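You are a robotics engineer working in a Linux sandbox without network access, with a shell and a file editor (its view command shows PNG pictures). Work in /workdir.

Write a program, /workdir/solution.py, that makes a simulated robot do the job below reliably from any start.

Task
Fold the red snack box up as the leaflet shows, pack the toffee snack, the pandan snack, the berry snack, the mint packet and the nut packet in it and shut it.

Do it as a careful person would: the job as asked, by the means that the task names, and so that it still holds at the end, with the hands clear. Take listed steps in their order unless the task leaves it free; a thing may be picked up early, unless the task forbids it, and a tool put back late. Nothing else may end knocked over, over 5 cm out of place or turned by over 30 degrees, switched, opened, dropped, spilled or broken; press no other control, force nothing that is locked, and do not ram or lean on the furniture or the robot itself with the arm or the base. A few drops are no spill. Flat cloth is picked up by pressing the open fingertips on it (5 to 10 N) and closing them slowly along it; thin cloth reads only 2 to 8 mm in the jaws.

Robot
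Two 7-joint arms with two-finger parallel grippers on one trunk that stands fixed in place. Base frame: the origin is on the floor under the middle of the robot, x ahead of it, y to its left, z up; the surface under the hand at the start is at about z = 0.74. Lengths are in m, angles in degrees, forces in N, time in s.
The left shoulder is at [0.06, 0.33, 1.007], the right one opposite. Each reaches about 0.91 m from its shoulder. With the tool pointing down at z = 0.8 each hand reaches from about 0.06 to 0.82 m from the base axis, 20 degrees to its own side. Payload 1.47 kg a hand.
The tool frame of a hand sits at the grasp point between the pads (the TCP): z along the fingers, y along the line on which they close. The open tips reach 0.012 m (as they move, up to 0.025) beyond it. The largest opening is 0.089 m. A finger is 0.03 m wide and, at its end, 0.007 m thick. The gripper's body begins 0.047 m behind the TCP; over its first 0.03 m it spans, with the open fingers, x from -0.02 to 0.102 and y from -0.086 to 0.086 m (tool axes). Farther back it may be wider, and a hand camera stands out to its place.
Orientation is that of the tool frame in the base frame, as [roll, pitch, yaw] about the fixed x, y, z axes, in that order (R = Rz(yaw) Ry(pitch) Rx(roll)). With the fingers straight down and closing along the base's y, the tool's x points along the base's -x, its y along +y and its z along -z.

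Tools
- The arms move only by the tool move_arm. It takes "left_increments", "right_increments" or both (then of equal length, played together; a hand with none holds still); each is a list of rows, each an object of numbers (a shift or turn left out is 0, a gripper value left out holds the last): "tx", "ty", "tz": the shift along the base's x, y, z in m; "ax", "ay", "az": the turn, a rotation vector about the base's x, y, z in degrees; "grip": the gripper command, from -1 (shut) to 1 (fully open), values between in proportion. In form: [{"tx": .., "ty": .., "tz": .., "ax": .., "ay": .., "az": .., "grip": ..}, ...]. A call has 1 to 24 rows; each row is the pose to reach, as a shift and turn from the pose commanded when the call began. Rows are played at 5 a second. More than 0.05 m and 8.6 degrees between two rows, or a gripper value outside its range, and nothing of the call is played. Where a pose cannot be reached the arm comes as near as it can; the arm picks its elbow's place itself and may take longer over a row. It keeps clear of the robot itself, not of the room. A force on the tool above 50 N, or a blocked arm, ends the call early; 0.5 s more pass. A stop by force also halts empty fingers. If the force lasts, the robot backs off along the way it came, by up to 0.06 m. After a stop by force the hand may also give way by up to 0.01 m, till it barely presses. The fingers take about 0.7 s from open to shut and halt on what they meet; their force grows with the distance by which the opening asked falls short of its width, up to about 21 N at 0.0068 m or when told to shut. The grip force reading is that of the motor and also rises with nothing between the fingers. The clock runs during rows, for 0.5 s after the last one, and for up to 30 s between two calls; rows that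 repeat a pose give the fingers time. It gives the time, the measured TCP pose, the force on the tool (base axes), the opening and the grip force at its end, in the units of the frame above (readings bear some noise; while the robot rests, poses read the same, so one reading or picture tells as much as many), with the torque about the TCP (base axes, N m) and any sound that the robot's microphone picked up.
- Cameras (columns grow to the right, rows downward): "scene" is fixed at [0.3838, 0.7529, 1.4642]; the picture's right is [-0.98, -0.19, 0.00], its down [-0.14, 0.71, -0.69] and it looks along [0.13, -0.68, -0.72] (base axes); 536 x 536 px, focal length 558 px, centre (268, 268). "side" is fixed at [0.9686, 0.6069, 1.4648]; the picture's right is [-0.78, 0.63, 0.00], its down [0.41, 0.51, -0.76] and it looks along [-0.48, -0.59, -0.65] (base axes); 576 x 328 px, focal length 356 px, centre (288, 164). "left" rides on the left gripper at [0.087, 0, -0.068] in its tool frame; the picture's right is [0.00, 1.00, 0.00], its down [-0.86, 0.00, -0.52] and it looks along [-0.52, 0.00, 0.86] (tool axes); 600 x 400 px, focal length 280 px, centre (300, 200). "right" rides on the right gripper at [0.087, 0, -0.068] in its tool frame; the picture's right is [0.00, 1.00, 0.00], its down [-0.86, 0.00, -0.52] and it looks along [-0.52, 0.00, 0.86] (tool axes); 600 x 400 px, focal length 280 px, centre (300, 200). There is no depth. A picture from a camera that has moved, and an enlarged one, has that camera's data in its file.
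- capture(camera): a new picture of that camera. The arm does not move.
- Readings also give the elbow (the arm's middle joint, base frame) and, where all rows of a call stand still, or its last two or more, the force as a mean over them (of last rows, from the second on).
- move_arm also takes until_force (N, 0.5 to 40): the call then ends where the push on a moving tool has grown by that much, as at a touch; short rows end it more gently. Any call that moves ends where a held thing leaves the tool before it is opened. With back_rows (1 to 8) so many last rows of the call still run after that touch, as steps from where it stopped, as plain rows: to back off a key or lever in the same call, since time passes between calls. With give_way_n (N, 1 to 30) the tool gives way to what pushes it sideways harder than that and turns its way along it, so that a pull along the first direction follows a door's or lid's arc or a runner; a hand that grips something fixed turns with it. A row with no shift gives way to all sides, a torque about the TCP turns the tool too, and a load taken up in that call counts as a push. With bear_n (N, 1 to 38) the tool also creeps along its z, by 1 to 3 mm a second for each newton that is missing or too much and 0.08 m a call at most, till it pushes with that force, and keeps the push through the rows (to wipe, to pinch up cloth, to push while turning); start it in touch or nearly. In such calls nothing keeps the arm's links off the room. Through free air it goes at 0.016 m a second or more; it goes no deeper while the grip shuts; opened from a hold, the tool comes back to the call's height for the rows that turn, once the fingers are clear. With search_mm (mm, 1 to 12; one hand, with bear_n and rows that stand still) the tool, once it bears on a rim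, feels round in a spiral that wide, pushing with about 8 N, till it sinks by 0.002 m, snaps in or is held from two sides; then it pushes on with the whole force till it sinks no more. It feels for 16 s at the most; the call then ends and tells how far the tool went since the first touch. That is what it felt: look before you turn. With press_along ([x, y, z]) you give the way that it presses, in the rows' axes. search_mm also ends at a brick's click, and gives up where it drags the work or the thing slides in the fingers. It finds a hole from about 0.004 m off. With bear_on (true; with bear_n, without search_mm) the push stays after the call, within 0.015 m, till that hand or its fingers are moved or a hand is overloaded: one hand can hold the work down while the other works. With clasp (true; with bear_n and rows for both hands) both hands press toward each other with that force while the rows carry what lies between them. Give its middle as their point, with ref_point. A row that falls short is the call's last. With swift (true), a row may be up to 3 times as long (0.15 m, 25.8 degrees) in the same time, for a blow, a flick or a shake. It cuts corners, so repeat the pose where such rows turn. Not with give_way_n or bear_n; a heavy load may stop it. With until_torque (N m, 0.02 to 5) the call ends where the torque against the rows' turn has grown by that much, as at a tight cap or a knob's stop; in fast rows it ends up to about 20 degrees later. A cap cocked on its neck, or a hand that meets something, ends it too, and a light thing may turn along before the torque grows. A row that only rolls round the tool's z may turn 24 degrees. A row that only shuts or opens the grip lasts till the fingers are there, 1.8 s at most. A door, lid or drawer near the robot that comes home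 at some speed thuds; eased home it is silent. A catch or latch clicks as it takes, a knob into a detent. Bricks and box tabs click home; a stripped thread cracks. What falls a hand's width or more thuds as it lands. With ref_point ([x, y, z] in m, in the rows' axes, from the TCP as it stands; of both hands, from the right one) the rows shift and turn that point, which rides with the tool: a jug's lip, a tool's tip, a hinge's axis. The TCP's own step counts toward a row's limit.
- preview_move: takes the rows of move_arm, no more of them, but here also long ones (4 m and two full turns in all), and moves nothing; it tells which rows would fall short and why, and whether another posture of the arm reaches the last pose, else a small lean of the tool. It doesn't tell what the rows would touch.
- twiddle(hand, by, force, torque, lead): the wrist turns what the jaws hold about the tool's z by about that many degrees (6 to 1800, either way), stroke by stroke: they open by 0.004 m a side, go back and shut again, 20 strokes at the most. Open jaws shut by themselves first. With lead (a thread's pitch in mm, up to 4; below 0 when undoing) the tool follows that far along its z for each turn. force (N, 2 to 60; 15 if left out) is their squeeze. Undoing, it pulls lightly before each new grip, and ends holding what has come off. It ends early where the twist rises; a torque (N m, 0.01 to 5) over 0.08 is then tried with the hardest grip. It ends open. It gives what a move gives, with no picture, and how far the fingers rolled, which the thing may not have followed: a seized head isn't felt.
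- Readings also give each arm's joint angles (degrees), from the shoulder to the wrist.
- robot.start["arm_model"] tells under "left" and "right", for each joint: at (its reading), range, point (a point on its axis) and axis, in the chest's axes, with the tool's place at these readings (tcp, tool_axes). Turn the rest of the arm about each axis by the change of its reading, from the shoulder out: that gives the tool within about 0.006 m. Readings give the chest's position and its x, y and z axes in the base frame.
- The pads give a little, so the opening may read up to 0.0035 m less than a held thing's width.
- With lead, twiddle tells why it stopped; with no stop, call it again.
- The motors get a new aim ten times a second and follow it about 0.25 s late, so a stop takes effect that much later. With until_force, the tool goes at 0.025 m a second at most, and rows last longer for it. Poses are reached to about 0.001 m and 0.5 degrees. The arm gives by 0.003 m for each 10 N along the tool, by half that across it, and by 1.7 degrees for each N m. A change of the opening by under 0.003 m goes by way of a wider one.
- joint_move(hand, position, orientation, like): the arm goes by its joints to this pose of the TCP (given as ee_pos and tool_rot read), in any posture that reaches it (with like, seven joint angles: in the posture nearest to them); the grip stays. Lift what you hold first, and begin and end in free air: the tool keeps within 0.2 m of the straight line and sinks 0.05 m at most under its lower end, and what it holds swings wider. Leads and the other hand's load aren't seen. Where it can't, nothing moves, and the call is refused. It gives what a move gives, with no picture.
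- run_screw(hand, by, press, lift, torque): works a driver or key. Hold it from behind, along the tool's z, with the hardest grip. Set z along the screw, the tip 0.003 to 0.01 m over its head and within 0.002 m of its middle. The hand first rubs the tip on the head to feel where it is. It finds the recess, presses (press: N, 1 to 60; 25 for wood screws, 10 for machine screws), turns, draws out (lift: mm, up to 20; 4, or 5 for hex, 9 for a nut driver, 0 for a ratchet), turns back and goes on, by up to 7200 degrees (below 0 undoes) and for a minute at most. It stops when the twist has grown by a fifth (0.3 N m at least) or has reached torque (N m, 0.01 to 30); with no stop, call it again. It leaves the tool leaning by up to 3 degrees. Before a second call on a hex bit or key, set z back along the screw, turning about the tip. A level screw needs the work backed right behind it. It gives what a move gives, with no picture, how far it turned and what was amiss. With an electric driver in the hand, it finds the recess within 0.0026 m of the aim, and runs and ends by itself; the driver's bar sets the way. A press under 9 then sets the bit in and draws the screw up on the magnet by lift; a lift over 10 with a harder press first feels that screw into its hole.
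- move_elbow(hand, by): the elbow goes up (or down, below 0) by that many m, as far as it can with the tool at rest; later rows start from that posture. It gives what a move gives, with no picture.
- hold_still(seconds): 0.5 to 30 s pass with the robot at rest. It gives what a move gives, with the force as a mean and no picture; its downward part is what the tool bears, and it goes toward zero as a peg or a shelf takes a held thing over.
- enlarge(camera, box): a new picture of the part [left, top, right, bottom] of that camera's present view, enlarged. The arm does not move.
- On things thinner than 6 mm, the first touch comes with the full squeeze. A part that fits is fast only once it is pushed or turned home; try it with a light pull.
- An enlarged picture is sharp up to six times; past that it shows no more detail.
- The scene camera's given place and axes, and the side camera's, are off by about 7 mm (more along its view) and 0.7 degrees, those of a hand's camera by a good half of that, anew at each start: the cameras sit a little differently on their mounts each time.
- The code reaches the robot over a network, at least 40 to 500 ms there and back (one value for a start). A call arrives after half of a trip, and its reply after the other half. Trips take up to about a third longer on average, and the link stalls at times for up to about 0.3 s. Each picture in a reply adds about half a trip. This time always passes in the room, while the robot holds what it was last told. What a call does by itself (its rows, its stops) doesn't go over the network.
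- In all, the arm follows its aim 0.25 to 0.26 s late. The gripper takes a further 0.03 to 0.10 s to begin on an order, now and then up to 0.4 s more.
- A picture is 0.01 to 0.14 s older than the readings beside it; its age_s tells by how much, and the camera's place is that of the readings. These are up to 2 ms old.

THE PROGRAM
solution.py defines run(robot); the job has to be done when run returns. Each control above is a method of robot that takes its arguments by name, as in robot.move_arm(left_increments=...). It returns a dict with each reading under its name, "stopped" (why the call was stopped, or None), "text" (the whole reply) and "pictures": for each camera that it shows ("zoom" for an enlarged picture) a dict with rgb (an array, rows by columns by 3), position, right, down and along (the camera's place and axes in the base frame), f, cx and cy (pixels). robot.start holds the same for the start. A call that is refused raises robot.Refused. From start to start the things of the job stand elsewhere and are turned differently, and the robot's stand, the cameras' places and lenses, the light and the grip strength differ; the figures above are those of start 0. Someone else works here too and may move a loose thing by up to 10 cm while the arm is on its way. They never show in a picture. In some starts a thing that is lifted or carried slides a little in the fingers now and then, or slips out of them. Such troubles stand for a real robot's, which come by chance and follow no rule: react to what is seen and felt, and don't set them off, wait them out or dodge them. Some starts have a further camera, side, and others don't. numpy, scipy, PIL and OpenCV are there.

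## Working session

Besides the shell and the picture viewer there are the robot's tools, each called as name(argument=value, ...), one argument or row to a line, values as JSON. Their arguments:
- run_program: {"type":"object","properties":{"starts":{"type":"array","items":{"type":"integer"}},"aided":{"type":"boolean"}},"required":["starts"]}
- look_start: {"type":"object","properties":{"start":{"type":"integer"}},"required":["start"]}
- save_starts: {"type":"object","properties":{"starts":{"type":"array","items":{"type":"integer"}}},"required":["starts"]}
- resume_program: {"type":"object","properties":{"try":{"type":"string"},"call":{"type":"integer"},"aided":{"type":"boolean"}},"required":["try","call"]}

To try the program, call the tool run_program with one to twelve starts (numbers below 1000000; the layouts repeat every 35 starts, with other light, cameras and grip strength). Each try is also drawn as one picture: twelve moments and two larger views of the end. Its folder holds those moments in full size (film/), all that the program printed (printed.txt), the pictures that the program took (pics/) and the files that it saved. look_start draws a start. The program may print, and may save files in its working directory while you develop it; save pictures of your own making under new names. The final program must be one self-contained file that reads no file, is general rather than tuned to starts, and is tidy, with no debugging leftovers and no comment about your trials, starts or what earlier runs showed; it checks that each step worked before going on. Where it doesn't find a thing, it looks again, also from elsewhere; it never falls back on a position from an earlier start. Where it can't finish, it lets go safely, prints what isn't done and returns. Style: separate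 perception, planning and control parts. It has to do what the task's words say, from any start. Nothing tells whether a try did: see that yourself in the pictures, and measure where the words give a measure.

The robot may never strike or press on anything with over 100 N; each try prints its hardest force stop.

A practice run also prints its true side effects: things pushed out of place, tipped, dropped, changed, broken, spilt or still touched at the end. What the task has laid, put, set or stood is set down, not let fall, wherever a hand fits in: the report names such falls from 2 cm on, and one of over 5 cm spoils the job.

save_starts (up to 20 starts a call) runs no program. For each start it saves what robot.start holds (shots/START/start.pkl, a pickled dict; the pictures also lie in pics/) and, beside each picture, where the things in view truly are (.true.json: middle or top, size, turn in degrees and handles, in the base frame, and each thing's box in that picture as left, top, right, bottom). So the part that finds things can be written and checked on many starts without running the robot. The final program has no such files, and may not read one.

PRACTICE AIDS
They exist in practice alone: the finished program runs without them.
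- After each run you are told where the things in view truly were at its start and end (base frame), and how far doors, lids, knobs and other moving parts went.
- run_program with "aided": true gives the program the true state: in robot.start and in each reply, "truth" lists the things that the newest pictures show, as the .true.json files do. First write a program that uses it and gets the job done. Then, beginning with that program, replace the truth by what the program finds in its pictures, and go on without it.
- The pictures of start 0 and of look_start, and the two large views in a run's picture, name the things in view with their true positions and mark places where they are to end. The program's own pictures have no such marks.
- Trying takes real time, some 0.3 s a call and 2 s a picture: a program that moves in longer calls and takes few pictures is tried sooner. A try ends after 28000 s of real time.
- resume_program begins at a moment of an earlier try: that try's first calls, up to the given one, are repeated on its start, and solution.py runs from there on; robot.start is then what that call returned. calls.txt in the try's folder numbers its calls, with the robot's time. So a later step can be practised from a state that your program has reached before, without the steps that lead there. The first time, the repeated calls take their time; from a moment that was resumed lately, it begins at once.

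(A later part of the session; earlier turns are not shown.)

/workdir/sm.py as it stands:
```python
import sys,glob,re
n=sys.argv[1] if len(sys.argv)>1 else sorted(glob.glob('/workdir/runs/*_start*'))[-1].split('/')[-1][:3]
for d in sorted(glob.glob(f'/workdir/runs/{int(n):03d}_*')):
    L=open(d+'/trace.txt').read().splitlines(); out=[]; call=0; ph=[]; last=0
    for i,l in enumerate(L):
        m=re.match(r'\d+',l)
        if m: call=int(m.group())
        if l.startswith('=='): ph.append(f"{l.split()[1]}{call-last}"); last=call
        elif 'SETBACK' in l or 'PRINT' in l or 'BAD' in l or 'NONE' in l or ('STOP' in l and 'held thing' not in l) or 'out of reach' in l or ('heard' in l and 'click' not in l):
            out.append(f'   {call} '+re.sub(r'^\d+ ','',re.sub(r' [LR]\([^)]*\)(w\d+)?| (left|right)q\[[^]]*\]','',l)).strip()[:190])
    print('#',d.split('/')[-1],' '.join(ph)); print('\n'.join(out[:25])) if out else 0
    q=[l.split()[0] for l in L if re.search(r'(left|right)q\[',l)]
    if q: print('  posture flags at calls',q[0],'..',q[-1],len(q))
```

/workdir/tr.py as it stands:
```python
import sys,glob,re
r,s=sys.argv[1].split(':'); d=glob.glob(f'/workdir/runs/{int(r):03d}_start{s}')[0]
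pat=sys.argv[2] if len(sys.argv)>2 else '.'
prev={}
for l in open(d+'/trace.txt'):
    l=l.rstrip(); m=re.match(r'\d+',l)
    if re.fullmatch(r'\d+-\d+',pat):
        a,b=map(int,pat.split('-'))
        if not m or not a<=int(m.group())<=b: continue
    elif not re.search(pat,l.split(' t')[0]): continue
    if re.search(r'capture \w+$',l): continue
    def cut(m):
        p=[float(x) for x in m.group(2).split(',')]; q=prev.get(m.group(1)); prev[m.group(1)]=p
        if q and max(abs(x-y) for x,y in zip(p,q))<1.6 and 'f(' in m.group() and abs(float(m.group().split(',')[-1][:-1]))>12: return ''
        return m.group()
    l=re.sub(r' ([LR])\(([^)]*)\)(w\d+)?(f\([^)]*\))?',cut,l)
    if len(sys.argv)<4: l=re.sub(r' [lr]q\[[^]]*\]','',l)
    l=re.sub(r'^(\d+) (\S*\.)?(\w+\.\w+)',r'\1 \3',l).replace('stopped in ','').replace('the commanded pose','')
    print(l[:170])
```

run_program(
  starts=[101,102,103,104,105,106,107,108,109,110],
  aided=true,
)

```text
start 101: the program ran to its end; ended at 138 s after 81 calls; force stops 0; side effects: none; picture: runs/062_start101/film.png
truly, at the start (base frame, m): red snack box middle [0.534, -0.062, 0.741], turned -4.0 degrees; toffee snack middle [0.5, -0.444, 0.749], turned -60.0 degrees; red snack box inside top [0.534, -0.061, 0.743], turned -4.0 degrees; pandan snack middle [0.812, -0.373, 0.749], turned -138.0 degrees; berry snack middle [0.625, -0.377, 0.749], turned 91.0 degrees; mint packet middle [0.547, 0.343, 0.749], turned 47.0 degrees; nut packet middle [0.601, 0.494, 0.75], turned -25.0 degrees; red snack box inner wall middle [0.522, -0.229, 0.741], turned to -0.0 degrees (shut 90.0, open 0.0); red snack box wall top middle [0.524, -0.2, 0.741], turned to -0.0 degrees (shut 90.0, open 0.0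); red snack box front wall middle [0.526, -0.17, 0.741], turned to -0.0 degrees (shut 90.0, open 0.0); red snack box left front ear middle [0.408, -0.161, 0.741], turned to -0.0 degrees (shut 90.0, open 0.0); red snack box right front ear middle [0.644, -0.178, 0.741], turned to -0.0 degrees (shut 90.0, open 0.0); red snack box left back ear middle [0.424, 0.054, 0.741], turned to 0.0 degrees (shut 90.0, open 0.0); red snack box left lid wing middle [0.443, 0.16, 0.741], turned to 0.0 degrees (shut 90.0, open 0.0); red snack box back wall middle [0.542, 0.046, 0.741], turned to -0.0 degrees (shut 90.0, open 0.0); red snack box lid middle [0.55, 0.148, 0.741], turned to 0.0 degrees (shut 90.0, open 0.0)
truly, at the end (base frame, m): red snack box middle [0.534, -0.062, 0.741], turned -4.0 degrees; toffee snack middle [0.5, -0.444, 0.749], turned -60.0 degrees; red snack box inside top [0.534, -0.061, 0.743], turned -4.0 degrees; pandan snack middle [0.74, -0.368, 0.749], turned -137.0 degrees; berry snack middle [0.625, -0.377, 0.749], turned 92.0 degrees; mint packet middle [0.547, 0.343, 0.749], turned 47.0 degrees; nut packet middle [0.6, 0.493, 0.75], turned -23.0 degrees; red snack box right front ear middle [0.644, -0.178, 0.741], turned to -0.0 degrees (shut 90.0, open 0.0); red snack box inner wall middle [0.522, -0.229, 0.741], turned to -0.0 degrees (shut 90.0, open 0.0); red snack box wall top middle [0.524, -0.2, 0.741], turned to -0.0 degrees (shut 90.0, open 0.0); red snack box front wall middle [0.526, -0.17, 0.741], turned to -0.0 degrees (shut 90.0, open 0.0); red snack box right side middle [0.652, -0.071, 0.741], turned to 0.0 degrees (shut 90.0, open 0.0); red snack box lid flap middle [0.557, 0.246, 0.741], turned to 0.0 degrees (shut 90.0, open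 0.0); red snack box left lid wing middle [0.443, 0.16, 0.741], turned to 0.0 degrees (shut 90.0, open 0.0); red snack box lid middle [0.55, 0.148, 0.741], turned to 0.0 degrees (shut 90.0, open 0.0); leaflet middle [0.938, -0.023, 0.873], turned -94.0 degrees
truly, parts that move: red snack box inner wall turns from 90 (shut) to 0 (open) degrees: -0 at the start, -0 to -0 on the way, -0 at the end; red snack box wall top turns from 90 (shut) to 0 (open) degrees: -0 at the start, -0 to -0 on the way, -0 at the end; red snack box front wall turns from 90 (shut) to 0 (open) degrees: -0 at the start, -0 to -0 on the way, -0 at the end; red snack box left front ear turns from 90 (shut) to 0 (open) degrees: -0 at the start, -0 to -0 on the way, -0 at the end; red snack box right front ear turns from 90 (shut) to 0 (open) degrees: -0 at the start, -0 to -0 on the way, -0 at the end; red snack box left back ear turns from 90 (shut) to 0 (open) degrees: 0 at the start, 0 to 0 on the way, 0 at the end; red snack box left lid wing turns from 90 (shut) to 0 (open) degrees: 0 at the start, 0 to 0 on the way, 0 at the end; red snack box back wall turns from 90 (shut) to 0 (open) degrees: -0 at the start, -0 to -0 on the way, -0 at the end

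start 102: the program ran to its end; ended at 118 s after 70 calls; force stops 0; side effects: none; picture: runs/062_start102/film.png
truly, at the start (base frame, m): red snack box middle [0.657, -0.036, 0.741], turned -7.0 degrees; toffee snack middle [0.488, -0.308, 0.749], turned 78.0 degrees; red snack box inside top [0.657, -0.034, 0.743], turned -7.0 degrees; pandan snack middle [0.5, -0.538, 0.749], turned -56.0 degrees; berry snack middle [0.635, -0.397, 0.749], turned 69.0 degrees; mint packet middle [0.495, 0.358, 0.749], turned 34.0 degrees; nut packet middle [0.419, 0.026, 0.75], turned 102.0 degrees; red snack box left back ear middle [0.553, 0.086, 0.741], turned to 0.0 degrees (shut 90.0, open 0.0); red snack box left lid wing middle [0.577, 0.191, 0.741], turned to 0.0 degrees (shut 90.0, open 0.0); red snack box left side middle [0.54, -0.021, 0.741], turned to 0.0 degrees (shut 90.0, open 0.0); red snack box back wall middle [0.67, 0.072, 0.741], turned to -0.0 degrees (shut 90.0, open 0.0); red snack box lid middle [0.683, 0.174, 0.741], turned to 0.0 degrees (shut 90.0, open 0.0); red snack box left front ear middle [0.527, -0.128, 0.741], turned to -0.0 degrees (shut 90.0, open 0.0); red snack box lid flap middle [0.695, 0.272, 0.741], turned to 0.0 degrees (shut 90.0, open 0.0); red snack box front wall middle [0.644, -0.143, 0.741], turned to -0.0 degrees (shut 90.0, open 0.0); red snack box right back ear middle [0.787, 0.057, 0.741], turned to 0.0 degrees (shut 90.0, open 0.0)
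truly, at the end (base frame, m): red snack box middle [0.657, -0.036, 0.741], turned -7.0 degrees; toffee snack middle [0.488, -0.308, 0.749], turned 78.0 degrees; red snack box inside top [0.657, -0.034, 0.743], turned -7.0 degrees; pandan snack middle [0.499, -0.54, 0.749], turned -58.0 degrees; berry snack middle [0.636, -0.397, 0.749], turned 69.0 degrees; mint packet middle [0.495, 0.358, 0.749], turned 34.0 degrees; nut packet middle [0.418, 0.026, 0.75], turned 103.0 degrees; red snack box left lid wing middle [0.577, 0.191, 0.741], turned to 0.0 degrees (shut 90.0, open 0.0); red snack box inner wall middle [0.636, -0.202, 0.741], turned to -0.0 degrees (shut 90.0, open 0.0); red snack box wall top middle [0.64, -0.173, 0.741], turned to -0.0 degrees (shut 90.0, open 0.0); red snack box lid flap middle [0.695, 0.272, 0.741], turned to 0.0 degrees (shut 90.0, open 0.0); red snack box left front ear middle [0.527, -0.128, 0.741], turned to -0.0 degrees (shut 90.0, open 0.0); red snack box front wall middle [0.644, -0.143, 0.741], turned to -0.0 degrees (shut 90.0, open 0.0); red snack box left back ear middle [0.553, 0.086, 0.741], turned to 0.0 degrees (shut 90.0, open 0.0); red snack box lid middle [0.683, 0.174, 0.741], turned to 0.0 degrees (shut 90.0, open 0.0)
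truly, parts that move: red snack box left back ear turns from 90 (shut) to 0 (open) degrees: 0 at the start, 0 to 0 on the way, 0 at the end; red snack box left lid wing turns from 90 (shut) to 0 (open) degrees: 0 at the start, 0 to 0 on the way, 0 at the end; red snack box left side turns from 90 (shut) to 0 (open) degrees: 0 at the start, 0 to 0 on the way, 0 at the end; red snack box back wall turns from 90 (shut) to 0 (open) degrees: -0 at the start, -0 to -0 on the way, -0 at the end; red snack box lid turns from 90 (shut) to 0 (open) degrees: 0 at the start, 0 to 0 on the way, 0 at the end; red snack box left front ear turns from 90 (shut) to 0 (open) degrees: -0 at the start, -0 to -0 on the way, -0 at the end; red snack box lid flap turns from 90 (shut) to 0 (open) degrees: 0 at the start, 0 to 0 on the way, 0 at the end; red snack box front wall turns from 90 (shut) to 0 (open) degrees: -0 at the start, -0 to -0 on the way, -0 at the end

start 103: the program ran to its end; ended at 129 s after 78 calls; force stops 0; side effects: none; picture: runs/062_start103/film.png
truly, at the start (base frame, m): red snack box middle [0.58, -0.169, 0.741], turned -13.0 degrees; toffee snack middle [0.667, -0.507, 0.749], turned -101.0 degrees; red snack box inside top [0.58, -0.168, 0.743], turned -13.0 degrees; pandan snack middle [0.478, -0.459, 0.749], turned 90.0 degrees; berry snack middle [0.799, -0.366, 0.749], turned -14.0 degrees; mint packet middle [0.509, 0.35, 0.749], turned 66.0 degrees; nut packet middle [0.534, 0.443, 0.75], turned 85.0 degrees; red snack box left front ear middle [0.44, -0.246, 0.741], turned to -0.0 degrees (shut 90.0, open 0.0); red snack box left side middle [0.465, -0.142, 0.741], turned to 0.0 degrees (shut 90.0, open 0.0);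 red snack box front wall middle [0.555, -0.275, 0.741], turned to -0.0 degrees (shut 90.0, open 0.0); red snack box wall top middle [0.548, -0.304, 0.741], turned to -0.0 degrees (shut 90.0, open 0.0); red snack box inner wall middle [0.541, -0.332, 0.741], turned to -0.0 degrees (shut 90.0, open 0.0); red snack box left back ear middle [0.49, -0.037, 0.741], turned to 0.0 degrees (shut 90.0, open 0.0); red snack box left lid wing middle [0.525, 0.065, 0.741], turned to 0.0 degrees (shut 90.0, open 0.0); red snack box back wall middle [0.605, -0.064, 0.741], turned to -0.0 degrees (shut 90.0, open 0.0); red snack box right front ear middle [0.67, -0.301, 0.741], turned to -0.0 degrees (shut 90.0, open 0.0)
truly, at the end (base frame, m): red snack box middle [0.58, -0.169, 0.741], turned -13.0 degrees; toffee snack middle [0.667, -0.507, 0.749], turned -101.0 degrees; red snack box inside top [0.58, -0.168, 0.743], turned -13.0 degrees; pandan snack middle [0.476, -0.412, 0.749], turned 107.0 degrees; berry snack middle [0.729, -0.394, 0.749], turned -9.0 degrees; mint packet middle [0.509, 0.35, 0.749], turned 66.0 degrees; nut packet middle [0.536, 0.443, 0.75], turned 84.0 degrees; red snack box inner wall middle [0.541, -0.332, 0.741], turned to -0.0 degrees (shut 90.0, open 0.0); red snack box wall top middle [0.548, -0.304, 0.741], turned to -0.0 degrees (shut 90.0, open 0.0); red snack box front wall middle [0.555, -0.275, 0.741], turned to -0.0 degrees (shut 90.0, open 0.0); red snack box left front ear middle [0.44, -0.246, 0.741], turned to -0.0 degrees (shut 90.0, open 0.0); red snack box right front ear middle [0.67, -0.301, 0.741], turned to -0.0 degrees (shut 90.0, open 0.0); red snack box left side middle [0.465, -0.142, 0.741], turned to 0.0 degrees (shut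 90.0, open 0.0); red snack box right side middle [0.695, -0.197, 0.741], turned to 0.0 degrees (shut 90.0, open 0.0); red snack box back wall middle [0.605, -0.064, 0.741], turned to -0.0 degrees (shut 90.0, open 0.0); red snack box left back ear middle [0.49, -0.037, 0.741], turned to 0.0 degrees (shut 90.0, open 0.0)
truly, parts that move: red snack box left front ear turns from 90 (shut) to 0 (open) degrees: -0 at the start, -0 to -0 on the way, -0 at the end; red snack box left side turns from 90 (shut) to 0 (open) degrees: 0 at the start, 0 to 0 on the way, 0 at the end; red snack box front wall turns from 90 (shut) to 0 (open) degrees: -0 at the start, -0 to -0 on the way, -0 at the end; red snack box wall top turns from 90 (shut) to 0 (open) degrees: -0 at the start, -0 to -0 on the way, -0 at the end; red snack box inner wall turns from 90 (shut) to 0 (open) degrees: -0 at the start, -0 to -0 on the way, -0 at the end; red snack box left back ear turns from 90 (shut) to 0 (open) degrees: 0 at the start, 0 to 0 on the way, 0 at the end; red snack box left lid wing turns from 90 (shut) to 0 (open) degrees: 0 at the start, 0 to 0 on the way, 0 at the end; red snack box back wall turns from 90 (shut) to 0 (open) degrees: -0 at the start, -0 to -0 on the way, -0 at the end

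start 104: the program ran to its end; ended at 139 s after 84 calls; force stops 0; side effects: none; picture: runs/062_start104/film.png
truly, at the start (base frame, m): red snack box middle [0.526, 0.035, 0.741], turned 14.0 degrees; toffee snack middle [0.43, -0.242, 0.749], turned -57.0 degrees; red snack box inside top [0.525, 0.037, 0.743], turned 14.0 degrees; pandan snack middle [0.62, -0.362, 0.749], turned -91.0 degrees; berry snack middle [0.72, -0.28, 0.749], turned 113.0 degrees; mint packet middle [0.462, 0.462, 0.749], turned 78.0 degrees; nut packet middle [0.652, 0.445, 0.75], turned -36.0 degrees; red snack box back wall middle [0.499, 0.14, 0.741], turned to -0.0 degrees (shut 90.0, open 0.0); red snack box left back ear middle [0.385, 0.11, 0.741], turned to 0.0 degrees (shut 90.0, open 0.0); red snack box left lid wing middle [0.368, 0.216, 0.741], turned to 0.0 degrees (shut 90.0, open 0.0); red snack box lid middle [0.473, 0.239, 0.741], turned to 0.0 degrees (shut 90.0, open 0.0); red snack box left side middle [0.411, 0.005, 0.741], turned to 0.0 degrees (shut 90.0, open 0.0); red snack box right back ear middle [0.613, 0.168, 0.741], turned to 0.0 degrees (shut 90.0, open 0.0); red snack box right lid wing middle [0.576, 0.269, 0.741], turned to 0.0 degrees (shut 90.0, open 0.0); red snack box lid flap middle [0.449, 0.335, 0.741], turned to 0.0 degrees (shut 90.0, open 0.0); red snack box right side middle [0.64, 0.064, 0.741], turned to 0.0 degrees (shut 90.0, open 0.0)
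truly, at the end (base frame, m): red snack box middle [0.526, 0.035, 0.741], turned 14.0 degrees; toffee snack middle [0.43, -0.242, 0.749], turned -57.0 degrees; red snack box inside top [0.525, 0.037, 0.743], turned 14.0 degrees; pandan snack middle [0.621, -0.363, 0.749], turned -91.0 degrees; berry snack middle [0.719, -0.28, 0.749], turned 113.0 degrees; mint packet middle [0.462, 0.462, 0.749], turned 78.0 degrees; nut packet middle [0.609, 0.523, 0.75], turned -36.0 degrees; red snack box lid flap middle [0.449, 0.335, 0.741], turned to 0.0 degrees (shut 90.0, open 0.0); red snack box inner wall middle [0.568, -0.127, 0.741], turned to -0.0 degrees (shut 90.0, open 0.0); red snack box wall top middle [0.56, -0.099, 0.741], turned to -0.0 degrees (shut 90.0, open 0.0); red snack box lid middle [0.473, 0.239, 0.741], turned to 0.0 degrees (shut 90.0, open 0.0); red snack box left lid wing middle [0.368, 0.216, 0.741], turned to 0.0 degrees (shut 90.0, open 0.0); red snack box front wall middle [0.553, -0.07, 0.741], turned to -0.0 degrees (shut 90.0, open 0.0); red snack box right lid wing middle [0.576, 0.269, 0.741], turned to 0.0 degrees (shut 90.0, open 0.0); red snack box left front ear middle [0.438, -0.099, 0.741], turned to -0.0 degrees (shut 90.0, open 0.0); red snack box right front ear middle [0.667, -0.04, 0.741], turned to -0.0 degrees (shut 90.0, open 0.0)
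truly, parts that move: red snack box back wall turns from 90 (shut) to 0 (open) degrees: -0 at the start, -0 to -0 on the way, -0 at the end; red snack box left back ear turns from 90 (shut) to 0 (open) degrees: 0 at the start, 0 to 0 on the way, 0 at the end; red snack box left lid wing turns from 90 (shut) to 0 (open) degrees: 0 at the start, 0 to 0 on the way, 0 at the end; red snack box lid turns from 90 (shut) to 0 (open) degrees: 0 at the start, 0 to 0 on the way, 0 at the end; red snack box left side turns from 90 (shut) to 0 (open) degrees: 0 at the start, 0 to 0 on the way, 0 at the end; red snack box right back ear turns from 90 (shut) to 0 (open) degrees: 0 at the start, 0 to 0 on the way, 0 at the end; red snack box right lid wing turns from 90 (shut) to 0 (open) degrees: 0 at the start, 0 to 0 on the way, 0 at the end; red snack box lid flap turns from 90 (shut) to 0 (open) degrees: 0 at the start, 0 to 0 on the way, 0 at the end

start 105: the program ran to its end; ended at 134 s after 78 calls; force stops 0; side effects: none; picture: runs/062_start105/film.png
truly, at the start (base frame, m): red snack box middle [0.535, 0.119, 0.741], turned -176.0 degrees; toffee snack middle [0.687, -0.411, 0.749], turned 133.0 degrees; red snack box inside top [0.535, 0.117, 0.743], turned -176.0 degrees; pandan snack middle [0.433, -0.387, 0.749], turned -42.0 degrees; berry snack middle [0.43, -0.238, 0.749], turned 86.0 degrees; mint packet middle [0.369, 0.374, 0.749], turned 16.0 degrees; nut packet middle [0.721, 0.301, 0.75], turned 128.0 degrees; red snack box lid flap middle [0.556, -0.19, 0.741], turned to 0.0 degrees (shut 90.0, open 0.0); red snack box right side middle [0.417, 0.111, 0.741], turned to 0.0 degrees (shut 90.0, open 0.0); red snack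 box right lid wing middle [0.442, -0.103, 0.741], turned to 0.0 degrees (shut 90.0, open 0.0); red snack box lid middle [0.549, -0.092, 0.741], turned to 0.0 degrees (shut 90.0, open 0.0); red snack box right front ear middle [0.41, 0.218, 0.741], turned to -0.0 degrees (shut 90.0, open 0.0); red snack box right back ear middle [0.424, 0.003, 0.741], turned to 0.0 degrees (shut 90.0, open 0.0); red snack box front wall middle [0.528, 0.227, 0.741], turned to -0.0 degrees (shut 90.0, open 0.0); red snack box back wall middle [0.542, 0.011, 0.741], turned to -0.0 degrees (shut 90.0, open 0.0); red snack box wall top middle [0.526, 0.256, 0.741], turned to -0.0 degrees (shut 90.0, open 0.0)
truly, at the end (base frame, m): red snack box middle [0.535, 0.119, 0.741], turned -176.0 degrees; toffee snack middle [0.687, -0.411, 0.749], turned 133.0 degrees; red snack box inside top [0.535, 0.117, 0.743], turned -176.0 degrees; pandan snack middle [0.434, -0.387, 0.749], turned -42.0 degrees; berry snack middle [0.431, -0.234, 0.749], turned 85.0 degrees; mint packet middle [0.369, 0.374, 0.749], turned 16.0 degrees; nut packet middle [0.721, 0.304, 0.75], turned 129.0 degrees; red snack box lid flap middle [0.556, -0.19, 0.741], turned to 0.0 degrees (shut 90.0, open 0.0); red snack box inner wall middle [0.524, 0.286, 0.741], turned to -0.0 degrees (shut 90.0, open 0.0); red snack box right front ear middle [0.41, 0.218, 0.741], turned to -0.0 degrees (shut 90.0, open 0.0); red snack box right lid wing middle [0.442, -0.103, 0.741], turned to 0.0 degrees (shut 90.0, open 0.0); red snack box wall top middle [0.526, 0.256, 0.741], turned to -0.0 degrees (shut 90.0, open 0.0); red snack box front wall middle [0.528, 0.227, 0.741], turned to -0.0 degrees (shut 90.0, open 0.0);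 red snack box lid middle [0.549, -0.092, 0.741], turned to 0.0 degrees (shut 90.0, open 0.0); red snack box right side middle [0.417, 0.111, 0.741], turned to 0.0 degrees (shut 90.0, open 0.0); red snack box left lid wing middle [0.657, -0.088, 0.741], turned to 0.0 degrees (shut 90.0, open 0.0)
truly, parts that move: red snack box lid flap turns from 90 (shut) to 0 (open) degrees: 0 at the start, 0 to 0 on the way, 0 at the end; red snack box right side turns from 90 (shut) to 0 (open) degrees: 0 at the start, 0 to 0 on the way, 0 at the end; red snack box right lid wing turns from 90 (shut) to 0 (open) degrees: 0 at the start, 0 to 0 on the way, 0 at the end; red snack box lid turns from 90 (shut) to 0 (open) degrees: 0 at the start, 0 to 0 on the way, 0 at the end; red snack box right front ear turns from 90 (shut) to 0 (open) degrees: -0 at the start, -0 to -0 on the way, -0 at the end; red snack box right back ear turns from 90 (shut) to 0 (open) degrees: 0 at the start, 0 to 0 on the way, 0 at the end; red snack box front wall turns from 90 (shut) to 0 (open) degrees: -0 at the start, -0 to -0 on the way, -0 at the end; red snack box back wall turns from 90 (shut) to 0 (open) degrees: -0 at the start, -0 to -0 on the way, -0 at the end

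start 106: the program ran to its end; ended at 119 s after 73 calls; force stops 0; side effects: none; picture: runs/062_start106/film.png
truly, at the start (base frame, m): red snack box middle [0.465, 0.045, 0.741], turned -4.0 degrees; toffee snack middle [0.53, -0.344, 0.749], turned 90.0 degrees; red snack box inside top [0.465, 0.046, 0.743], turned -4.0 degrees; pandan snack middle [0.411, -0.317, 0.749], turned 142.0 degrees; berry snack middle [0.642, -0.246, 0.749], turned -45.0 degrees; mint packet middle [0.37, 0.378, 0.749], turned -159.0 degrees; nut packet middle [0.486, 0.535, 0.75], turned -150.0 degrees; red snack box inner wall middle [0.453, -0.123, 0.741], turned to -0.0 degrees (shut 90.0, open 0.0); red snack box right front ear middle [0.575, -0.071, 0.741], turned to -0.0 degrees (shut 90.0, open 0.0); red snack box wall top middle [0.455, -0.093, 0.741], turned to -0.0 degrees (shut 90.0, open 0.0); red snack box front wall middle [0.457, -0.063, 0.741], turned to -0.0 degrees (shut 90.0, open 0.0); red snack box left lid wing middle [0.374, 0.266, 0.741], turned to 0.0 degrees (shut 90.0, open 0.0); red snack box left back ear middle [0.355, 0.16, 0.741], turned to 0.0 degrees (shut 90.0, open 0.0); red snack box lid middle [0.481, 0.255, 0.741], turned to 0.0 degrees (shut 90.0, open 0.0); red snack box back wall middle [0.473, 0.152, 0.741], turned to -0.0 degrees (shut 90.0, open 0.0); red snack box lid flap middle [0.488, 0.353, 0.741], turned to 0.0 degrees (shut 90.0, open 0.0)
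truly, at the end (base frame, m): red snack box middle [0.465, 0.045, 0.741], turned -4.0 degrees; toffee snack middle [0.53, -0.344, 0.749], turned 90.0 degrees; red snack box inside top [0.465, 0.046, 0.743], turned -4.0 degrees; pandan snack middle [0.408, -0.313, 0.749], turned 142.0 degrees; berry snack middle [0.591, -0.243, 0.749], turned 19.0 degrees; mint packet middle [0.37, 0.378, 0.749], turned -159.0 degrees; nut packet middle [0.486, 0.537, 0.75], turned -150.0 degrees; red snack box inner wall middle [0.453, -0.123, 0.741], turned to -0.0 degrees (shut 90.0, open 0.0); red snack box wall top middle [0.455, -0.093, 0.741], turned to -0.0 degrees (shut 90.0, open 0.0); red snack box lid flap middle [0.488, 0.353, 0.741], turned to 0.0 degrees (shut 90.0, open 0.0); red snack box left lid wing middle [0.374, 0.266, 0.741], turned to 0.0 degrees (shut 90.0, open 0.0); red snack box front wall middle [0.457, -0.063, 0.741], turned to -0.0 degrees (shut 90.0, open 0.0); red snack box left front ear middle [0.34, -0.054, 0.741], turned to -0.0 degrees (shut 90.0, open 0.0); red snack box lid middle [0.481, 0.255, 0.741], turned to 0.0 degrees (shut 90.0, open 0.0); red snack box right front ear middle [0.575, -0.071, 0.741], turned to -0.0 degrees (shut 90.0, open 0.0); red snack box left back ear middle [0.355, 0.16, 0.741], turned to 0.0 degrees (shut 90.0, open 0.0)
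truly, parts that move: red snack box inner wall turns from 90 (shut) to 0 (open) degrees: -0 at the start, -0 to -0 on the way, -0 at the end; red snack box right front ear turns from 90 (shut) to 0 (open) degrees: -0 at the start, -0 to -0 on the way, -0 at the end; red snack box wall top turns from 90 (shut) to 0 (open) degrees: -0 at the start, -0 to -0 on the way, -0 at the end; red snack box front wall turns from 90 (shut) to 0 (open) degrees: -0 at the start, -0 to -0 on the way, -0 at the end; red snack box left lid wing turns from 90 (shut) to 0 (open) degrees: 0 at the start, 0 to 0 on the way, 0 at the end; red snack box left back ear turns from 90 (shut) to 0 (open) degrees: 0 at the start, 0 to 0 on the way, 0 at the end; red snack box lid turns from 90 (shut) to 0 (open) degrees: 0 at the start, 0 to 0 on the way, 0 at the end; red snack box back wall turns from 90 (shut) to 0 (open) degrees: -0 at the start, -0 to -0 on the way, -0 at the end

start 107: the program ran to its end; ended at 112 s after 79 calls; force stops 0; side effects: none; picture: runs/062_start107/film.png
truly, at the start (base frame, m): red snack box middle [0.625, 0.04, 0.741], turned 9.0 degrees; toffee snack middle [0.509, -0.27, 0.749], turned -83.0 degrees; red snack box inside top [0.625, 0.042, 0.743], turned 9.0 degrees; pandan snack middle [0.57, -0.26, 0.749], turned -90.0 degrees; berry snack middle [0.659, -0.216, 0.749], turned 22.0 degrees; mint packet middle [0.547, 0.504, 0.749], turned -171.0 degrees; nut packet middle [0.762, 0.515, 0.75], turned 53.0 degrees; red snack box left lid wing middle [0.485, 0.235, 0.741], turned to 0.0 degrees (shut 90.0, open 0.0); red snack box lid middle [0.592, 0.249, 0.741], turned to 0.0 degrees (shut 90.0, open 0.0); red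 snack box left back ear middle [0.492, 0.128, 0.741], turned to 0.0 degrees (shut 90.0, open 0.0); red snack box lid flap middle [0.576, 0.346, 0.741], turned to 0.0 degrees (shut 90.0, open 0.0); red snack box back wall middle [0.608, 0.147, 0.741], turned to -0.0 degrees (shut 90.0, open 0.0); red snack box left front ear middle [0.526, -0.085, 0.741], turned to -0.0 degrees (shut 90.0, open 0.0); red snack box right lid wing middle [0.697, 0.269, 0.741], turned to 0.0 degrees (shut 90.0, open 0.0); red snack box left side middle [0.508, 0.021, 0.741], turned to 0.0 degrees (shut 90.0, open 0.0); red snack box inner wall middle [0.652, -0.125, 0.741], turned to -0.0 degrees (shut 90.0, open 0.0)
truly, at the end (base frame, m): red snack box middle [0.625, 0.04, 0.741], turned 9.0 degrees; toffee snack middle [0.509, -0.27, 0.749], turned -83.0 degrees; red snack box inside top [0.625, 0.042, 0.743], turned 9.0 degrees; pandan snack middle [0.571, -0.263, 0.749], turned -89.0 degrees; berry snack middle [0.659, -0.217, 0.749], turned 22.0 degrees; mint packet middle [0.547, 0.504, 0.749], turned -171.0 degrees; nut packet middle [0.763, 0.517, 0.75], turned 53.0 degrees; red snack box inner wall middle [0.652, -0.125, 0.741], turned to -0.0 degrees (shut 90.0, open 0.0); red snack box wall top middle [0.647, -0.096, 0.741], turned to -0.0 degrees (shut 90.0, open 0.0); red snack box left front ear middle [0.526, -0.085, 0.741], turned to -0.0 degrees (shut 90.0, open 0.0); red snack box front wall middle [0.642, -0.067, 0.741], turned to -0.0 degrees (shut 90.0, open 0.0); red snack box right front ear middle [0.759, -0.048, 0.741], turned to -0.0 degrees (shut 90.0, open 0.0); red snack box lid flap middle [0.576, 0.346, 0.741], turned to 0.0 degrees (shut 90.0, open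 0.0); red snack box left side middle [0.508, 0.021, 0.741], turned to 0.0 degrees (shut 90.0, open 0.0); red snack box left lid wing middle [0.485, 0.235, 0.741], turned to 0.0 degrees (shut 90.0, open 0.0); red snack box lid middle [0.592, 0.249, 0.741], turned to 0.0 degrees (shut 90.0, open 0.0)
truly, parts that move: red snack box left lid wing turns from 90 (shut) to 0 (open) degrees: 0 at the start, 0 to 0 on the way, 0 at the end; red snack box lid turns from 90 (shut) to 0 (open) degrees: 0 at the start, 0 to 0 on the way, 0 at the end; red snack box left back ear turns from 90 (shut) to 0 (open) degrees: 0 at the start, 0 to 0 on the way, 0 at the end; red snack box lid flap turns from 90 (shut) to 0 (open) degrees: 0 at the start, 0 to 0 on the way, 0 at the end; red snack box back wall turns from 90 (shut) to 0 (open) degrees: -0 at the start, -0 to -0 on the way, -0 at the end; red snack box left front ear turns from 90 (shut) to 0 (open) degrees: -0 at the start, -0 to -0 on the way, -0 at the end; red snack box right lid wing turns from 90 (shut) to 0 (open) degrees: 0 at the start, 0 to 0 on the way, 0 at the end; red snack box left side turns from 90 (shut) to 0 (open) degrees: 0 at the start, 0 to 0 on the way, 0 at the end

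start 108: the program ran to its end; ended at 167 s after 82 calls; force stops 0; side effects: none; picture: runs/062_start108/film.png
truly, at the start (base frame, m): red snack box middle [0.57, -0.011, 0.741], turned 8.0 degrees; toffee snack middle [0.435, -0.213, 0.749], turned -6.0 degrees; red snack box inside top [0.57, -0.009, 0.743], turned 8.0 degrees; pandan snack middle [0.514, -0.358, 0.749], turned -91.0 degrees; berry snack middle [0.667, -0.256, 0.749], turned 157.0 degrees; mint packet middle [0.499, 0.465, 0.749], turned 154.0 degrees; nut packet middle [0.58, 0.44, 0.75], turned 95.0 degrees; red snack box left front ear middle [0.469, -0.134, 0.741], turned to -0.0 degrees (shut 90.0, open 0.0); red snack box left side middle [0.453, -0.028, 0.741], turned to 0.0 degrees (shut 90.0, open 0.0); red snack box front wall middle [0.586, -0.118, 0.741], turned to -0.0 degrees (shut 90.0, open 0.0); red snack box wall top middle [0.59, -0.147, 0.741], turned to -0.0 degrees (shut 90.0, open 0.0); red snack box inner wall middle [0.595, -0.176, 0.741], turned to -0.0 degrees (shut 90.0, open 0.0); red snack box left lid wing middle [0.432, 0.186, 0.741], turned to 0.0 degrees (shut 90.0, open 0.0); red snack box left back ear middle [0.437, 0.079, 0.741], turned to 0.0 degrees (shut 90.0, open 0.0); red snack box lid middle [0.539, 0.198, 0.741], turned to 0.0 degrees (shut 90.0, open 0.0); red snack box back wall middle [0.554, 0.097, 0.741], turned to -0.0 degrees (shut 90.0, open 0.0)
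truly, at the end (base frame, m): red snack box middle [0.57, -0.011, 0.741], turned 8.0 degrees; toffee snack middle [0.435, -0.213, 0.749], turned -6.0 degrees; red snack box inside top [0.57, -0.009, 0.743], turned 8.0 degrees; pandan snack middle [0.513, -0.358, 0.749], turned -90.0 degrees; berry snack middle [0.667, -0.256, 0.749], turned 157.0 degrees; mint packet middle [0.499, 0.465, 0.749], turned 154.0 degrees; nut packet middle [0.579, 0.439, 0.75], turned 95.0 degrees; red snack box inner wall middle [0.595, -0.176, 0.741], turned to -0.0 degrees (shut 90.0, open 0.0); red snack box wall top middle [0.59, -0.147, 0.741], turned to -0.0 degrees (shut 90.0, open 0.0); red snack box left front ear middle [0.469, -0.134, 0.741], turned to -0.0 degrees (shut 90.0, open 0.0); red snack box front wall middle [0.586, -0.118, 0.741], turned to -0.0 degrees (shut 90.0, open 0.0); red snack box lid flap middle [0.525, 0.296, 0.741], turned to 0.0 degrees (shut 90.0, open 0.0); red snack box left lid wing middle [0.432, 0.186, 0.741], turned to 0.0 degrees (shut 90.0, open 0.0); red snack box right front ear middle [0.702, -0.1, 0.741], turned to -0.0 degrees (shut 90.0, open 0.0); red snack box lid middle [0.539, 0.198, 0.741], turned to 0.0 degrees (shut 90.0, open 0.0); red snack box left side middle [0.453, -0.028, 0.741], turned to 0.0 degrees (shut 90.0, open 0.0)
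truly, parts that move: red snack box left front ear turns from 90 (shut) to 0 (open) degrees: -0 at the start, -0 to -0 on the way, -0 at the end; red snack box left side turns from 90 (shut) to 0 (open) degrees: 0 at the start, 0 to 0 on the way, 0 at the end; red snack box front wall turns from 90 (shut) to 0 (open) degrees: -0 at the start, -0 to -0 on the way, -0 at the end; red snack box wall top turns from 90 (shut) to 0 (open) degrees: -0 at the start, -0 to -0 on the way, -0 at the end; red snack box inner wall turns from 90 (shut) to 0 (open) degrees: -0 at the start, -0 to -0 on the way, -0 at the end; red snack box left lid wing turns from 90 (shut) to 0 (open) degrees: 0 at the start, 0 to 0 on the way, 0 at the end; red snack box left back ear turns from 90 (shut) to 0 (open) degrees: 0 at the start, 0 to 0 on the way, 0 at the end; red snack box lid turns from 90 (shut) to 0 (open) degrees: 0 at the start, 0 to 0 on the way, 0 at the end

start 109: the program ran to its end; ended at 120 s after 70 calls; force stops 0; side effects: none; picture: runs/062_start109/film.png
truly, at the start (base frame, m): red snack box middle [0.649, -0.008, 0.741], turned -5.0 degrees; toffee snack middle [0.54, -0.321, 0.749], turned 126.0 degrees; red snack box inside top [0.649, -0.006, 0.743], turned -5.0 degrees; pandan snack middle [0.686, -0.296, 0.749], turned -89.0 degrees; berry snack middle [0.774, -0.226, 0.749], turned -100.0 degrees; mint packet middle [0.783, 0.432, 0.749], turned 10.0 degrees; nut packet middle [0.644, 0.42, 0.75], turned 114.0 degrees; red snack box left front ear middle [0.523, -0.106, 0.741], turned to -0.0 degrees (shut 90.0, open 0.0); red snack box inner wall middle [0.636, -0.175, 0.741], turned to -0.0 degrees (shut 90.0, open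 0.0); red snack box wall top middle [0.638, -0.146, 0.741], turned to -0.0 degrees (shut 90.0, open 0.0); red snack box left side middle [0.531, 0.002, 0.741], turned to 0.0 degrees (shut 90.0, open 0.0); red snack box front wall middle [0.64, -0.116, 0.741], turned to -0.0 degrees (shut 90.0, open 0.0)
truly, at the end (base frame, m): red snack box middle [0.649, -0.008, 0.741], turned -5.0 degrees; toffee snack middle [0.54, -0.321, 0.749], turned 126.0 degrees; red snack box inside top [0.649, -0.006, 0.743], turned -5.0 degrees; pandan snack middle [0.687, -0.294, 0.749], turned -87.0 degrees; berry snack middle [0.774, -0.225, 0.749], turned -99.0 degrees; mint packet middle [0.783, 0.432, 0.749], turned 10.0 degrees; nut packet middle [0.644, 0.419, 0.75], turned 115.0 degrees; red snack box inner wall middle [0.636, -0.175, 0.741], turned to -0.0 degrees (shut 90.0, open 0.0); red snack box wall top middle [0.638, -0.146, 0.741], turned to -0.0 degrees (shut 90.0, open 0.0); red snack box right front ear middle [0.758, -0.124, 0.741], turned to -0.0 degrees (shut 90.0, open 0.0); red snack box front wall middle [0.64, -0.116, 0.741], turned to -0.0 degrees (shut 90.0, open 0.0); red snack box left front ear middle [0.523, -0.106, 0.741], turned to -0.0 degrees (shut 90.0, open 0.0); red snack box right side middle [0.767, -0.017, 0.741], turned to 0.0 degrees (shut 90.0, open 0.0); red snack box left lid wing middle [0.559, 0.215, 0.741], turned to 0.0 degrees (shut 90.0, open 0.0); red snack box left side middle [0.531, 0.002, 0.741], turned to 0.0 degrees (shut 90.0, open 0.0); red snack box lid flap middle [0.674, 0.301, 0.741], turned to 0.0 degrees (shut 90.0, open 0.0)
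truly, parts that move: red snack box left front ear turns from 90 (shut) to 0 (open) degrees: -0 at the start, -0 to -0 on the way, -0 at the end; red snack box inner wall turns from 90 (shut) to 0 (open) degrees: -0 at the start, -0 to -0 on the way, -0 at the end; red snack box wall top turns from 90 (shut) to 0 (open) degrees: -0 at the start, -0 to -0 on the way, -0 at the end; red snack box left side turns from 90 (shut) to 0 (open) degrees: 0 at the start, 0 to 0 on the way, 0 at the end; red snack box front wall turns from 90 (shut) to 0 (open) degrees: -0 at the start, -0 to -0 on the way, -0 at the end; red snack box left lid wing turns from 90 (shut) to 0 (open) degrees: 0 at the start, 0 to 0 on the way, 0 at the end; red snack box left back ear turns from 90 (shut) to 0 (open) degrees: 0 at the start, 0 to 0 on the way, 0 at the end; red snack box lid flap turns from 90 (shut) to 0 (open) degrees: 0 at the start, 0 to 0 on the way, 0 at the end

start 110: the program ran to its end; ended at 106 s after 70 calls; force stops 0; side effects: none; picture: runs/062_start110/film.png
truly, at the start (base frame, m): red snack box middle [0.452, 0.141, 0.741], turned 16.0 degrees; toffee snack middle [0.383, -0.189, 0.749], turned 60.0 degrees; red snack box inside top [0.452, 0.142, 0.743], turned 16.0 degrees; pandan snack middle [0.587, -0.304, 0.749], turned 88.0 degrees; berry snack middle [0.54, -0.102, 0.749], turned 85.0 degrees; mint packet middle [0.603, 0.423, 0.749], turned -1.0 degrees; nut packet middle [0.472, 0.638, 0.75], turned 142.0 degrees; red snack box inner wall middle [0.497, -0.021, 0.741], turned to -0.0 degrees (shut 90.0, open 0.0); red snack box wall top middle [0.489, 0.008, 0.741], turned to -0.0 degrees (shut 90.0, open 0.0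); red snack box front wall middle [0.481, 0.037, 0.741], turned to -0.0 degrees (shut 90.0, open 0.0); red snack box left front ear middle [0.367, 0.006, 0.741], turned to -0.0 degrees (shut 90.0, open 0.0); red snack box back wall middle [0.423, 0.245, 0.741], turned to -0.0 degrees (shut 90.0, open 0.0); red snack box lid middle [0.395, 0.344, 0.741], turned to -0.0 degrees (shut 90.0, open 0.0); red snack box left back ear middle [0.31, 0.213, 0.741], turned to 0.0 degrees (shut 90.0, open 0.0); red snack box left lid wing middle [0.291, 0.319, 0.741], turned to 0.0 degrees (shut 90.0, open 0.0); red snack box right front ear middle [0.595, 0.069, 0.741], turned to -0.0 degrees (shut 90.0, open 0.0)
truly, at the end (base frame, m): red snack box middle [0.452, 0.141, 0.741], turned 16.0 degrees; toffee snack middle [0.383, -0.189, 0.749], turned 60.0 degrees; red snack box inside top [0.452, 0.142, 0.743], turned 16.0 degrees; pandan snack middle [0.586, -0.304, 0.749], turned 87.0 degrees; berry snack middle [0.54, -0.102, 0.749], turned 85.0 degrees; mint packet middle [0.603, 0.423, 0.749], turned -1.0 degrees; nut packet middle [0.472, 0.64, 0.75], turned 142.0 degrees; red snack box lid flap middle [0.369, 0.439, 0.741], turned to 0.0 degrees (shut 90.0, open 0.0); red snack box lid middle [0.395, 0.344, 0.741], turned to -0.0 degrees (shut 90.0, open 0.0); red snack box right lid wing middle [0.498, 0.376, 0.741], turned to 0.0 degrees (shut 90.0, open 0.0); red snack box left lid wing middle [0.291, 0.319, 0.741], turned to 0.0 degrees (shut 90.0, open 0.0); red snack box back wall middle [0.423, 0.245, 0.741], turned to -0.0 degrees (shut 90.0, open 0.0); red snack box right back ear middle [0.537, 0.276, 0.741], turned to 0.0 degrees (shut 90.0, open 0.0);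 red snack box left back ear middle [0.31, 0.213, 0.741], turned to 0.0 degrees (shut 90.0, open 0.0); red snack box inner wall middle [0.497, -0.021, 0.741], turned to -0.0 degrees (shut 90.0, open 0.0); red snack box wall top middle [0.489, 0.008, 0.741], turned to -0.0 degrees (shut 90.0, open 0.0)
truly, parts that move: red snack box inner wall turns from 90 (shut) to 0 (open) degrees: -0 at the start, -0 to -0 on the way, -0 at the end; red snack box wall top turns from 90 (shut) to 0 (open) degrees: -0 at the start, -0 to -0 on the way, -0 at the end; red snack box front wall turns from 90 (shut) to 0 (open) degrees: -0 at the start, -0 to -0 on the way, -0 at the end; red snack box left front ear turns from 90 (shut) to 0 (open) degrees: -0 at the start, -0 to -0 on the way, -0 at the end; red snack box back wall turns from 90 (shut) to 0 (open) degrees: -0 at the start, -0 to -0 on the way, -0 at the end; red snack box lid turns from 90 (shut) to 0 (open) degrees: -0 at the start, -0 to -0 on the way, -0 at the end; red snack box left back ear turns from 90 (shut) to 0 (open) degrees: 0 at the start, 0 to 0 on the way, 0 at the end; red snack box left lid wing turns from 90 (shut) to 0 (open) degrees: 0 at the start, 0 to 0 on the way, 0 at the end
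```

```bash
cd /workdir; for d in runs/062_*; do echo "$d: $(grep -h HELD $d/trace.txt | sed 's/  HELD //; s/ snack//; s/ packet//; s/  */ /g; s/\. / /g; s/\.\]/]/; s/tilt /t/; s/yaw /y/' | awk 'NR%3!=2' | tr '\n' ';')"; done; python sm.py 62 | grep -v "^#.*survey1[0-9]$" | cut -c1-170
```

```text
runs/062_start101: berry [-1 0 20] t0 y-1;berry [-1 0 20] t0 y0;nut [ 1 0 16] t0 y0;nut [ 1 1 15] t0 y0;pandan [ 0 1 19] t1 y0;pandan [ 1 -0 17] t7 y0;
runs/062_start102: berry [ 1 0 20] t0 y0;berry [ 1 -0 19] t0 y0;nut [ 1 -0 16] t0 y-1;nut [ 1 -0 16] t0 y-1;pandan [ 1 0 20] t0 y-1;pandan [ 1 -1 20] t0 y-1;
runs/062_start103: berry [-1 0 19] t0 y0;berry [-0 -0 18] t7 y0;nut [ 1 0 16] t0 y0;nut [ 1 0 19] t1 y0;pandan [ 1 0 19] t0 y0;
runs/062_start104: berry [-1 0 19] t0 y0;berry [-0 -0 19] t0 y0;nut [ 2 -0 16] t0 y0;nut [ 3 0 16] t0 y0;pandan [ 0 0 19] t0 y0;pandan [ 0 -0 18] t4 y0;
runs/062_start105: berry [ 2 -1 20] t0 y0;berry [ 3 0 19] t0 y0;nut [-4 -0 16] t0 y0;nut [-3 0 15] t0 y0;pandan [-1 0 21] t0 y0;pandan [-1 0 21] t0 y0;
runs/062_start106: berry [-1 0 20] t0 y0;nut [ 0 0 15] t0 y0;nut [-0 0 16] t0 y0;pandan [-5 0 19] t0 y0;pandan [-5 -0 18] t0 y0;
runs/062_start107: berry [ 0 0 19] t0 y-1;berry [ 0 -0 19] t0 y0;nut [ 3 0 18] t5 y0;nut [ 3 0 17] t0 y0;pandan [-2 0 18] t0 y0;pandan [-2 -0 18] t0 y0;
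runs/062_start108: berry [ 1 -0 20] t1 y0;berry [ 1 1 20] t2 y0;nut [ 0 -0 19] t0 y0;nut [-0 -1 19] t0 y0;pandan [-0 0 20] t0 y0;pandan [-0 -1 20] t0 y0;
runs/062_start109: berry [ 1 0 23] t5 y0;berry [ 0 -0 23] t0 y0;nut [ 1 -0 16] t0 y0;nut [ 1 0 16] t0 y0;pandan [ 3 0 19] t0 y1;pandan [ 3 -0 19] t0 y1;
runs/062_start110: berry [ 0 -0 19] t0 y0;berry [ 0 -0 20] t0 y0;nut [-2 0 15] t0 y0;nut [-1 -0 22] t2 y0;pandan [ 1 0 19] t0 y0;pandan [ 1 0 19] t0 y0;
   0 box 367/14 165/223 0.2s at(0.653,-0.036,-7.1) err(-3.9,-1.0,-0.1) BAD
   57 succeeds.set_down._call t97 STOP stopped in row 7 (left hand): the force on the tool changed by as much as was as nut[0.536, 0.443, 0.75]84/1
   73 PRINT Setback: a move was stopped: stopped in row 13 (right hand): the held thing left the tool; the commanded pose is now the measured one.
   31 succeeds.set_down._call t56 STOP stopped in row 7 (right hand): the force on the tool changed by as much as was a berry[0.719, -0.28, 0.749]113/0
   40 snack nut packet (0.597,0.525,59) err(-10.1,0.9,-85) BAD
   0 box 265/5 55/223 0.3s at(0.464,0.040,-4.1) err(-0.4,-4.8,-0.1) BAD
   28 PRINT Setback: a move was stopped: stopped in row 19 (right hand): the held thing left the tool; the commanded pose is now the measured one.
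   56 succeeds.set_down._call t115 STOP stopped in row 7 (left hand): the force on the tool changed by as much as was as nut[0.579, 0.439, 0.75]95/0
   0 box 309/4 122/191 0.3s at(0.456,0.142,15.4) err(4.1,-0.5,-0.6) BAD
   48 succeeds.set_down._call t76 STOP stopped in row 7 (left hand): the force on the tool changed by as much as was as nut[0.472, 0.64, 0.751]142/2
```

```bash
cd /workdir && python tr.py 62:103 70-78 q; python tr.py 62:106 24-33 q; python tr.py 62:104 37-47 q | cut -c1-110; grep -A1 "^7[3-8] .*capture\|^7[3-8] " runs/062_start103/trace.txt | grep "^  " | head -5; ls runs/062_start106 runs/062_start106/film | tr '\n' ' '
```

```text
71 glide._call t120 R(-28,-304,34.7)w38 pandan[0.481, -0.459, 0.78]90/0
72 glide._call t121 R(-28,-304,34.8)w38
73 glide._call t124 R(-25,-217,84.5)w28 STOP row 13 (right hand): the held thing left the tool;  pandan[0.476, -0.412, 0.749]107/0
77 withdraw._call t127 L(-331,526,209.6)w65 R(-25,-219,104.1)w28
78 withdraw._call t128 L(-331,526,209.4)w65 R(-25,-219,204.0)w28
25 glide._call t41 R(199,-277,35.4)w38 berry[0.643, -0.245, 0.78]-46/0
26 glide._call t46 R(-1,-295,86.1)w38 berry[0.442, -0.251, 0.83]90/0
28 glide._call t50 R(188,-277,38.0)w28 STOP row 19 (right hand): the held thing left the tool;  berry[0.591, -0.243, 0.749]19/0
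32 withdraw._call t52 L(-112,368,218.1)w89 R(187,-279,58.1)w28
33 withdraw._call t55 L(-112,368,218.0)w89 R(187,-279,204.9)w28
38 glide._call t66 L(226,366,39.4)w76 nut[0.622, 0.497, 0.75]-37/0
39 _grasp._call t68 L(224,367,10.0)w76 nut[0.607, 0.524, 0.75]-36/0
41 _grasp._call t70 L(224,368,90.9)w76
42 glide._call t73 L(192,459,69.5)w76
44 glide._call t76 L(203,455,40.3)w76
45 _grasp._call t78 L(202,455,9.0)w76
47 stay._call t80 L(202,455,4.0)w55
runs/062_start106: calls.txt film film.png pics printed.txt solution.py state_survey.pkl table.pkl trace.txt truth.jsonl  runs/062_start106/film: 00_0s.png 01_14s.png 02_20s.png 03_20s.png 04_36s.png 05_50s.png 06_63s.png 07_77s.png 08_88s.png 09_95s.png 10_110s.png 11_119s.png 
```

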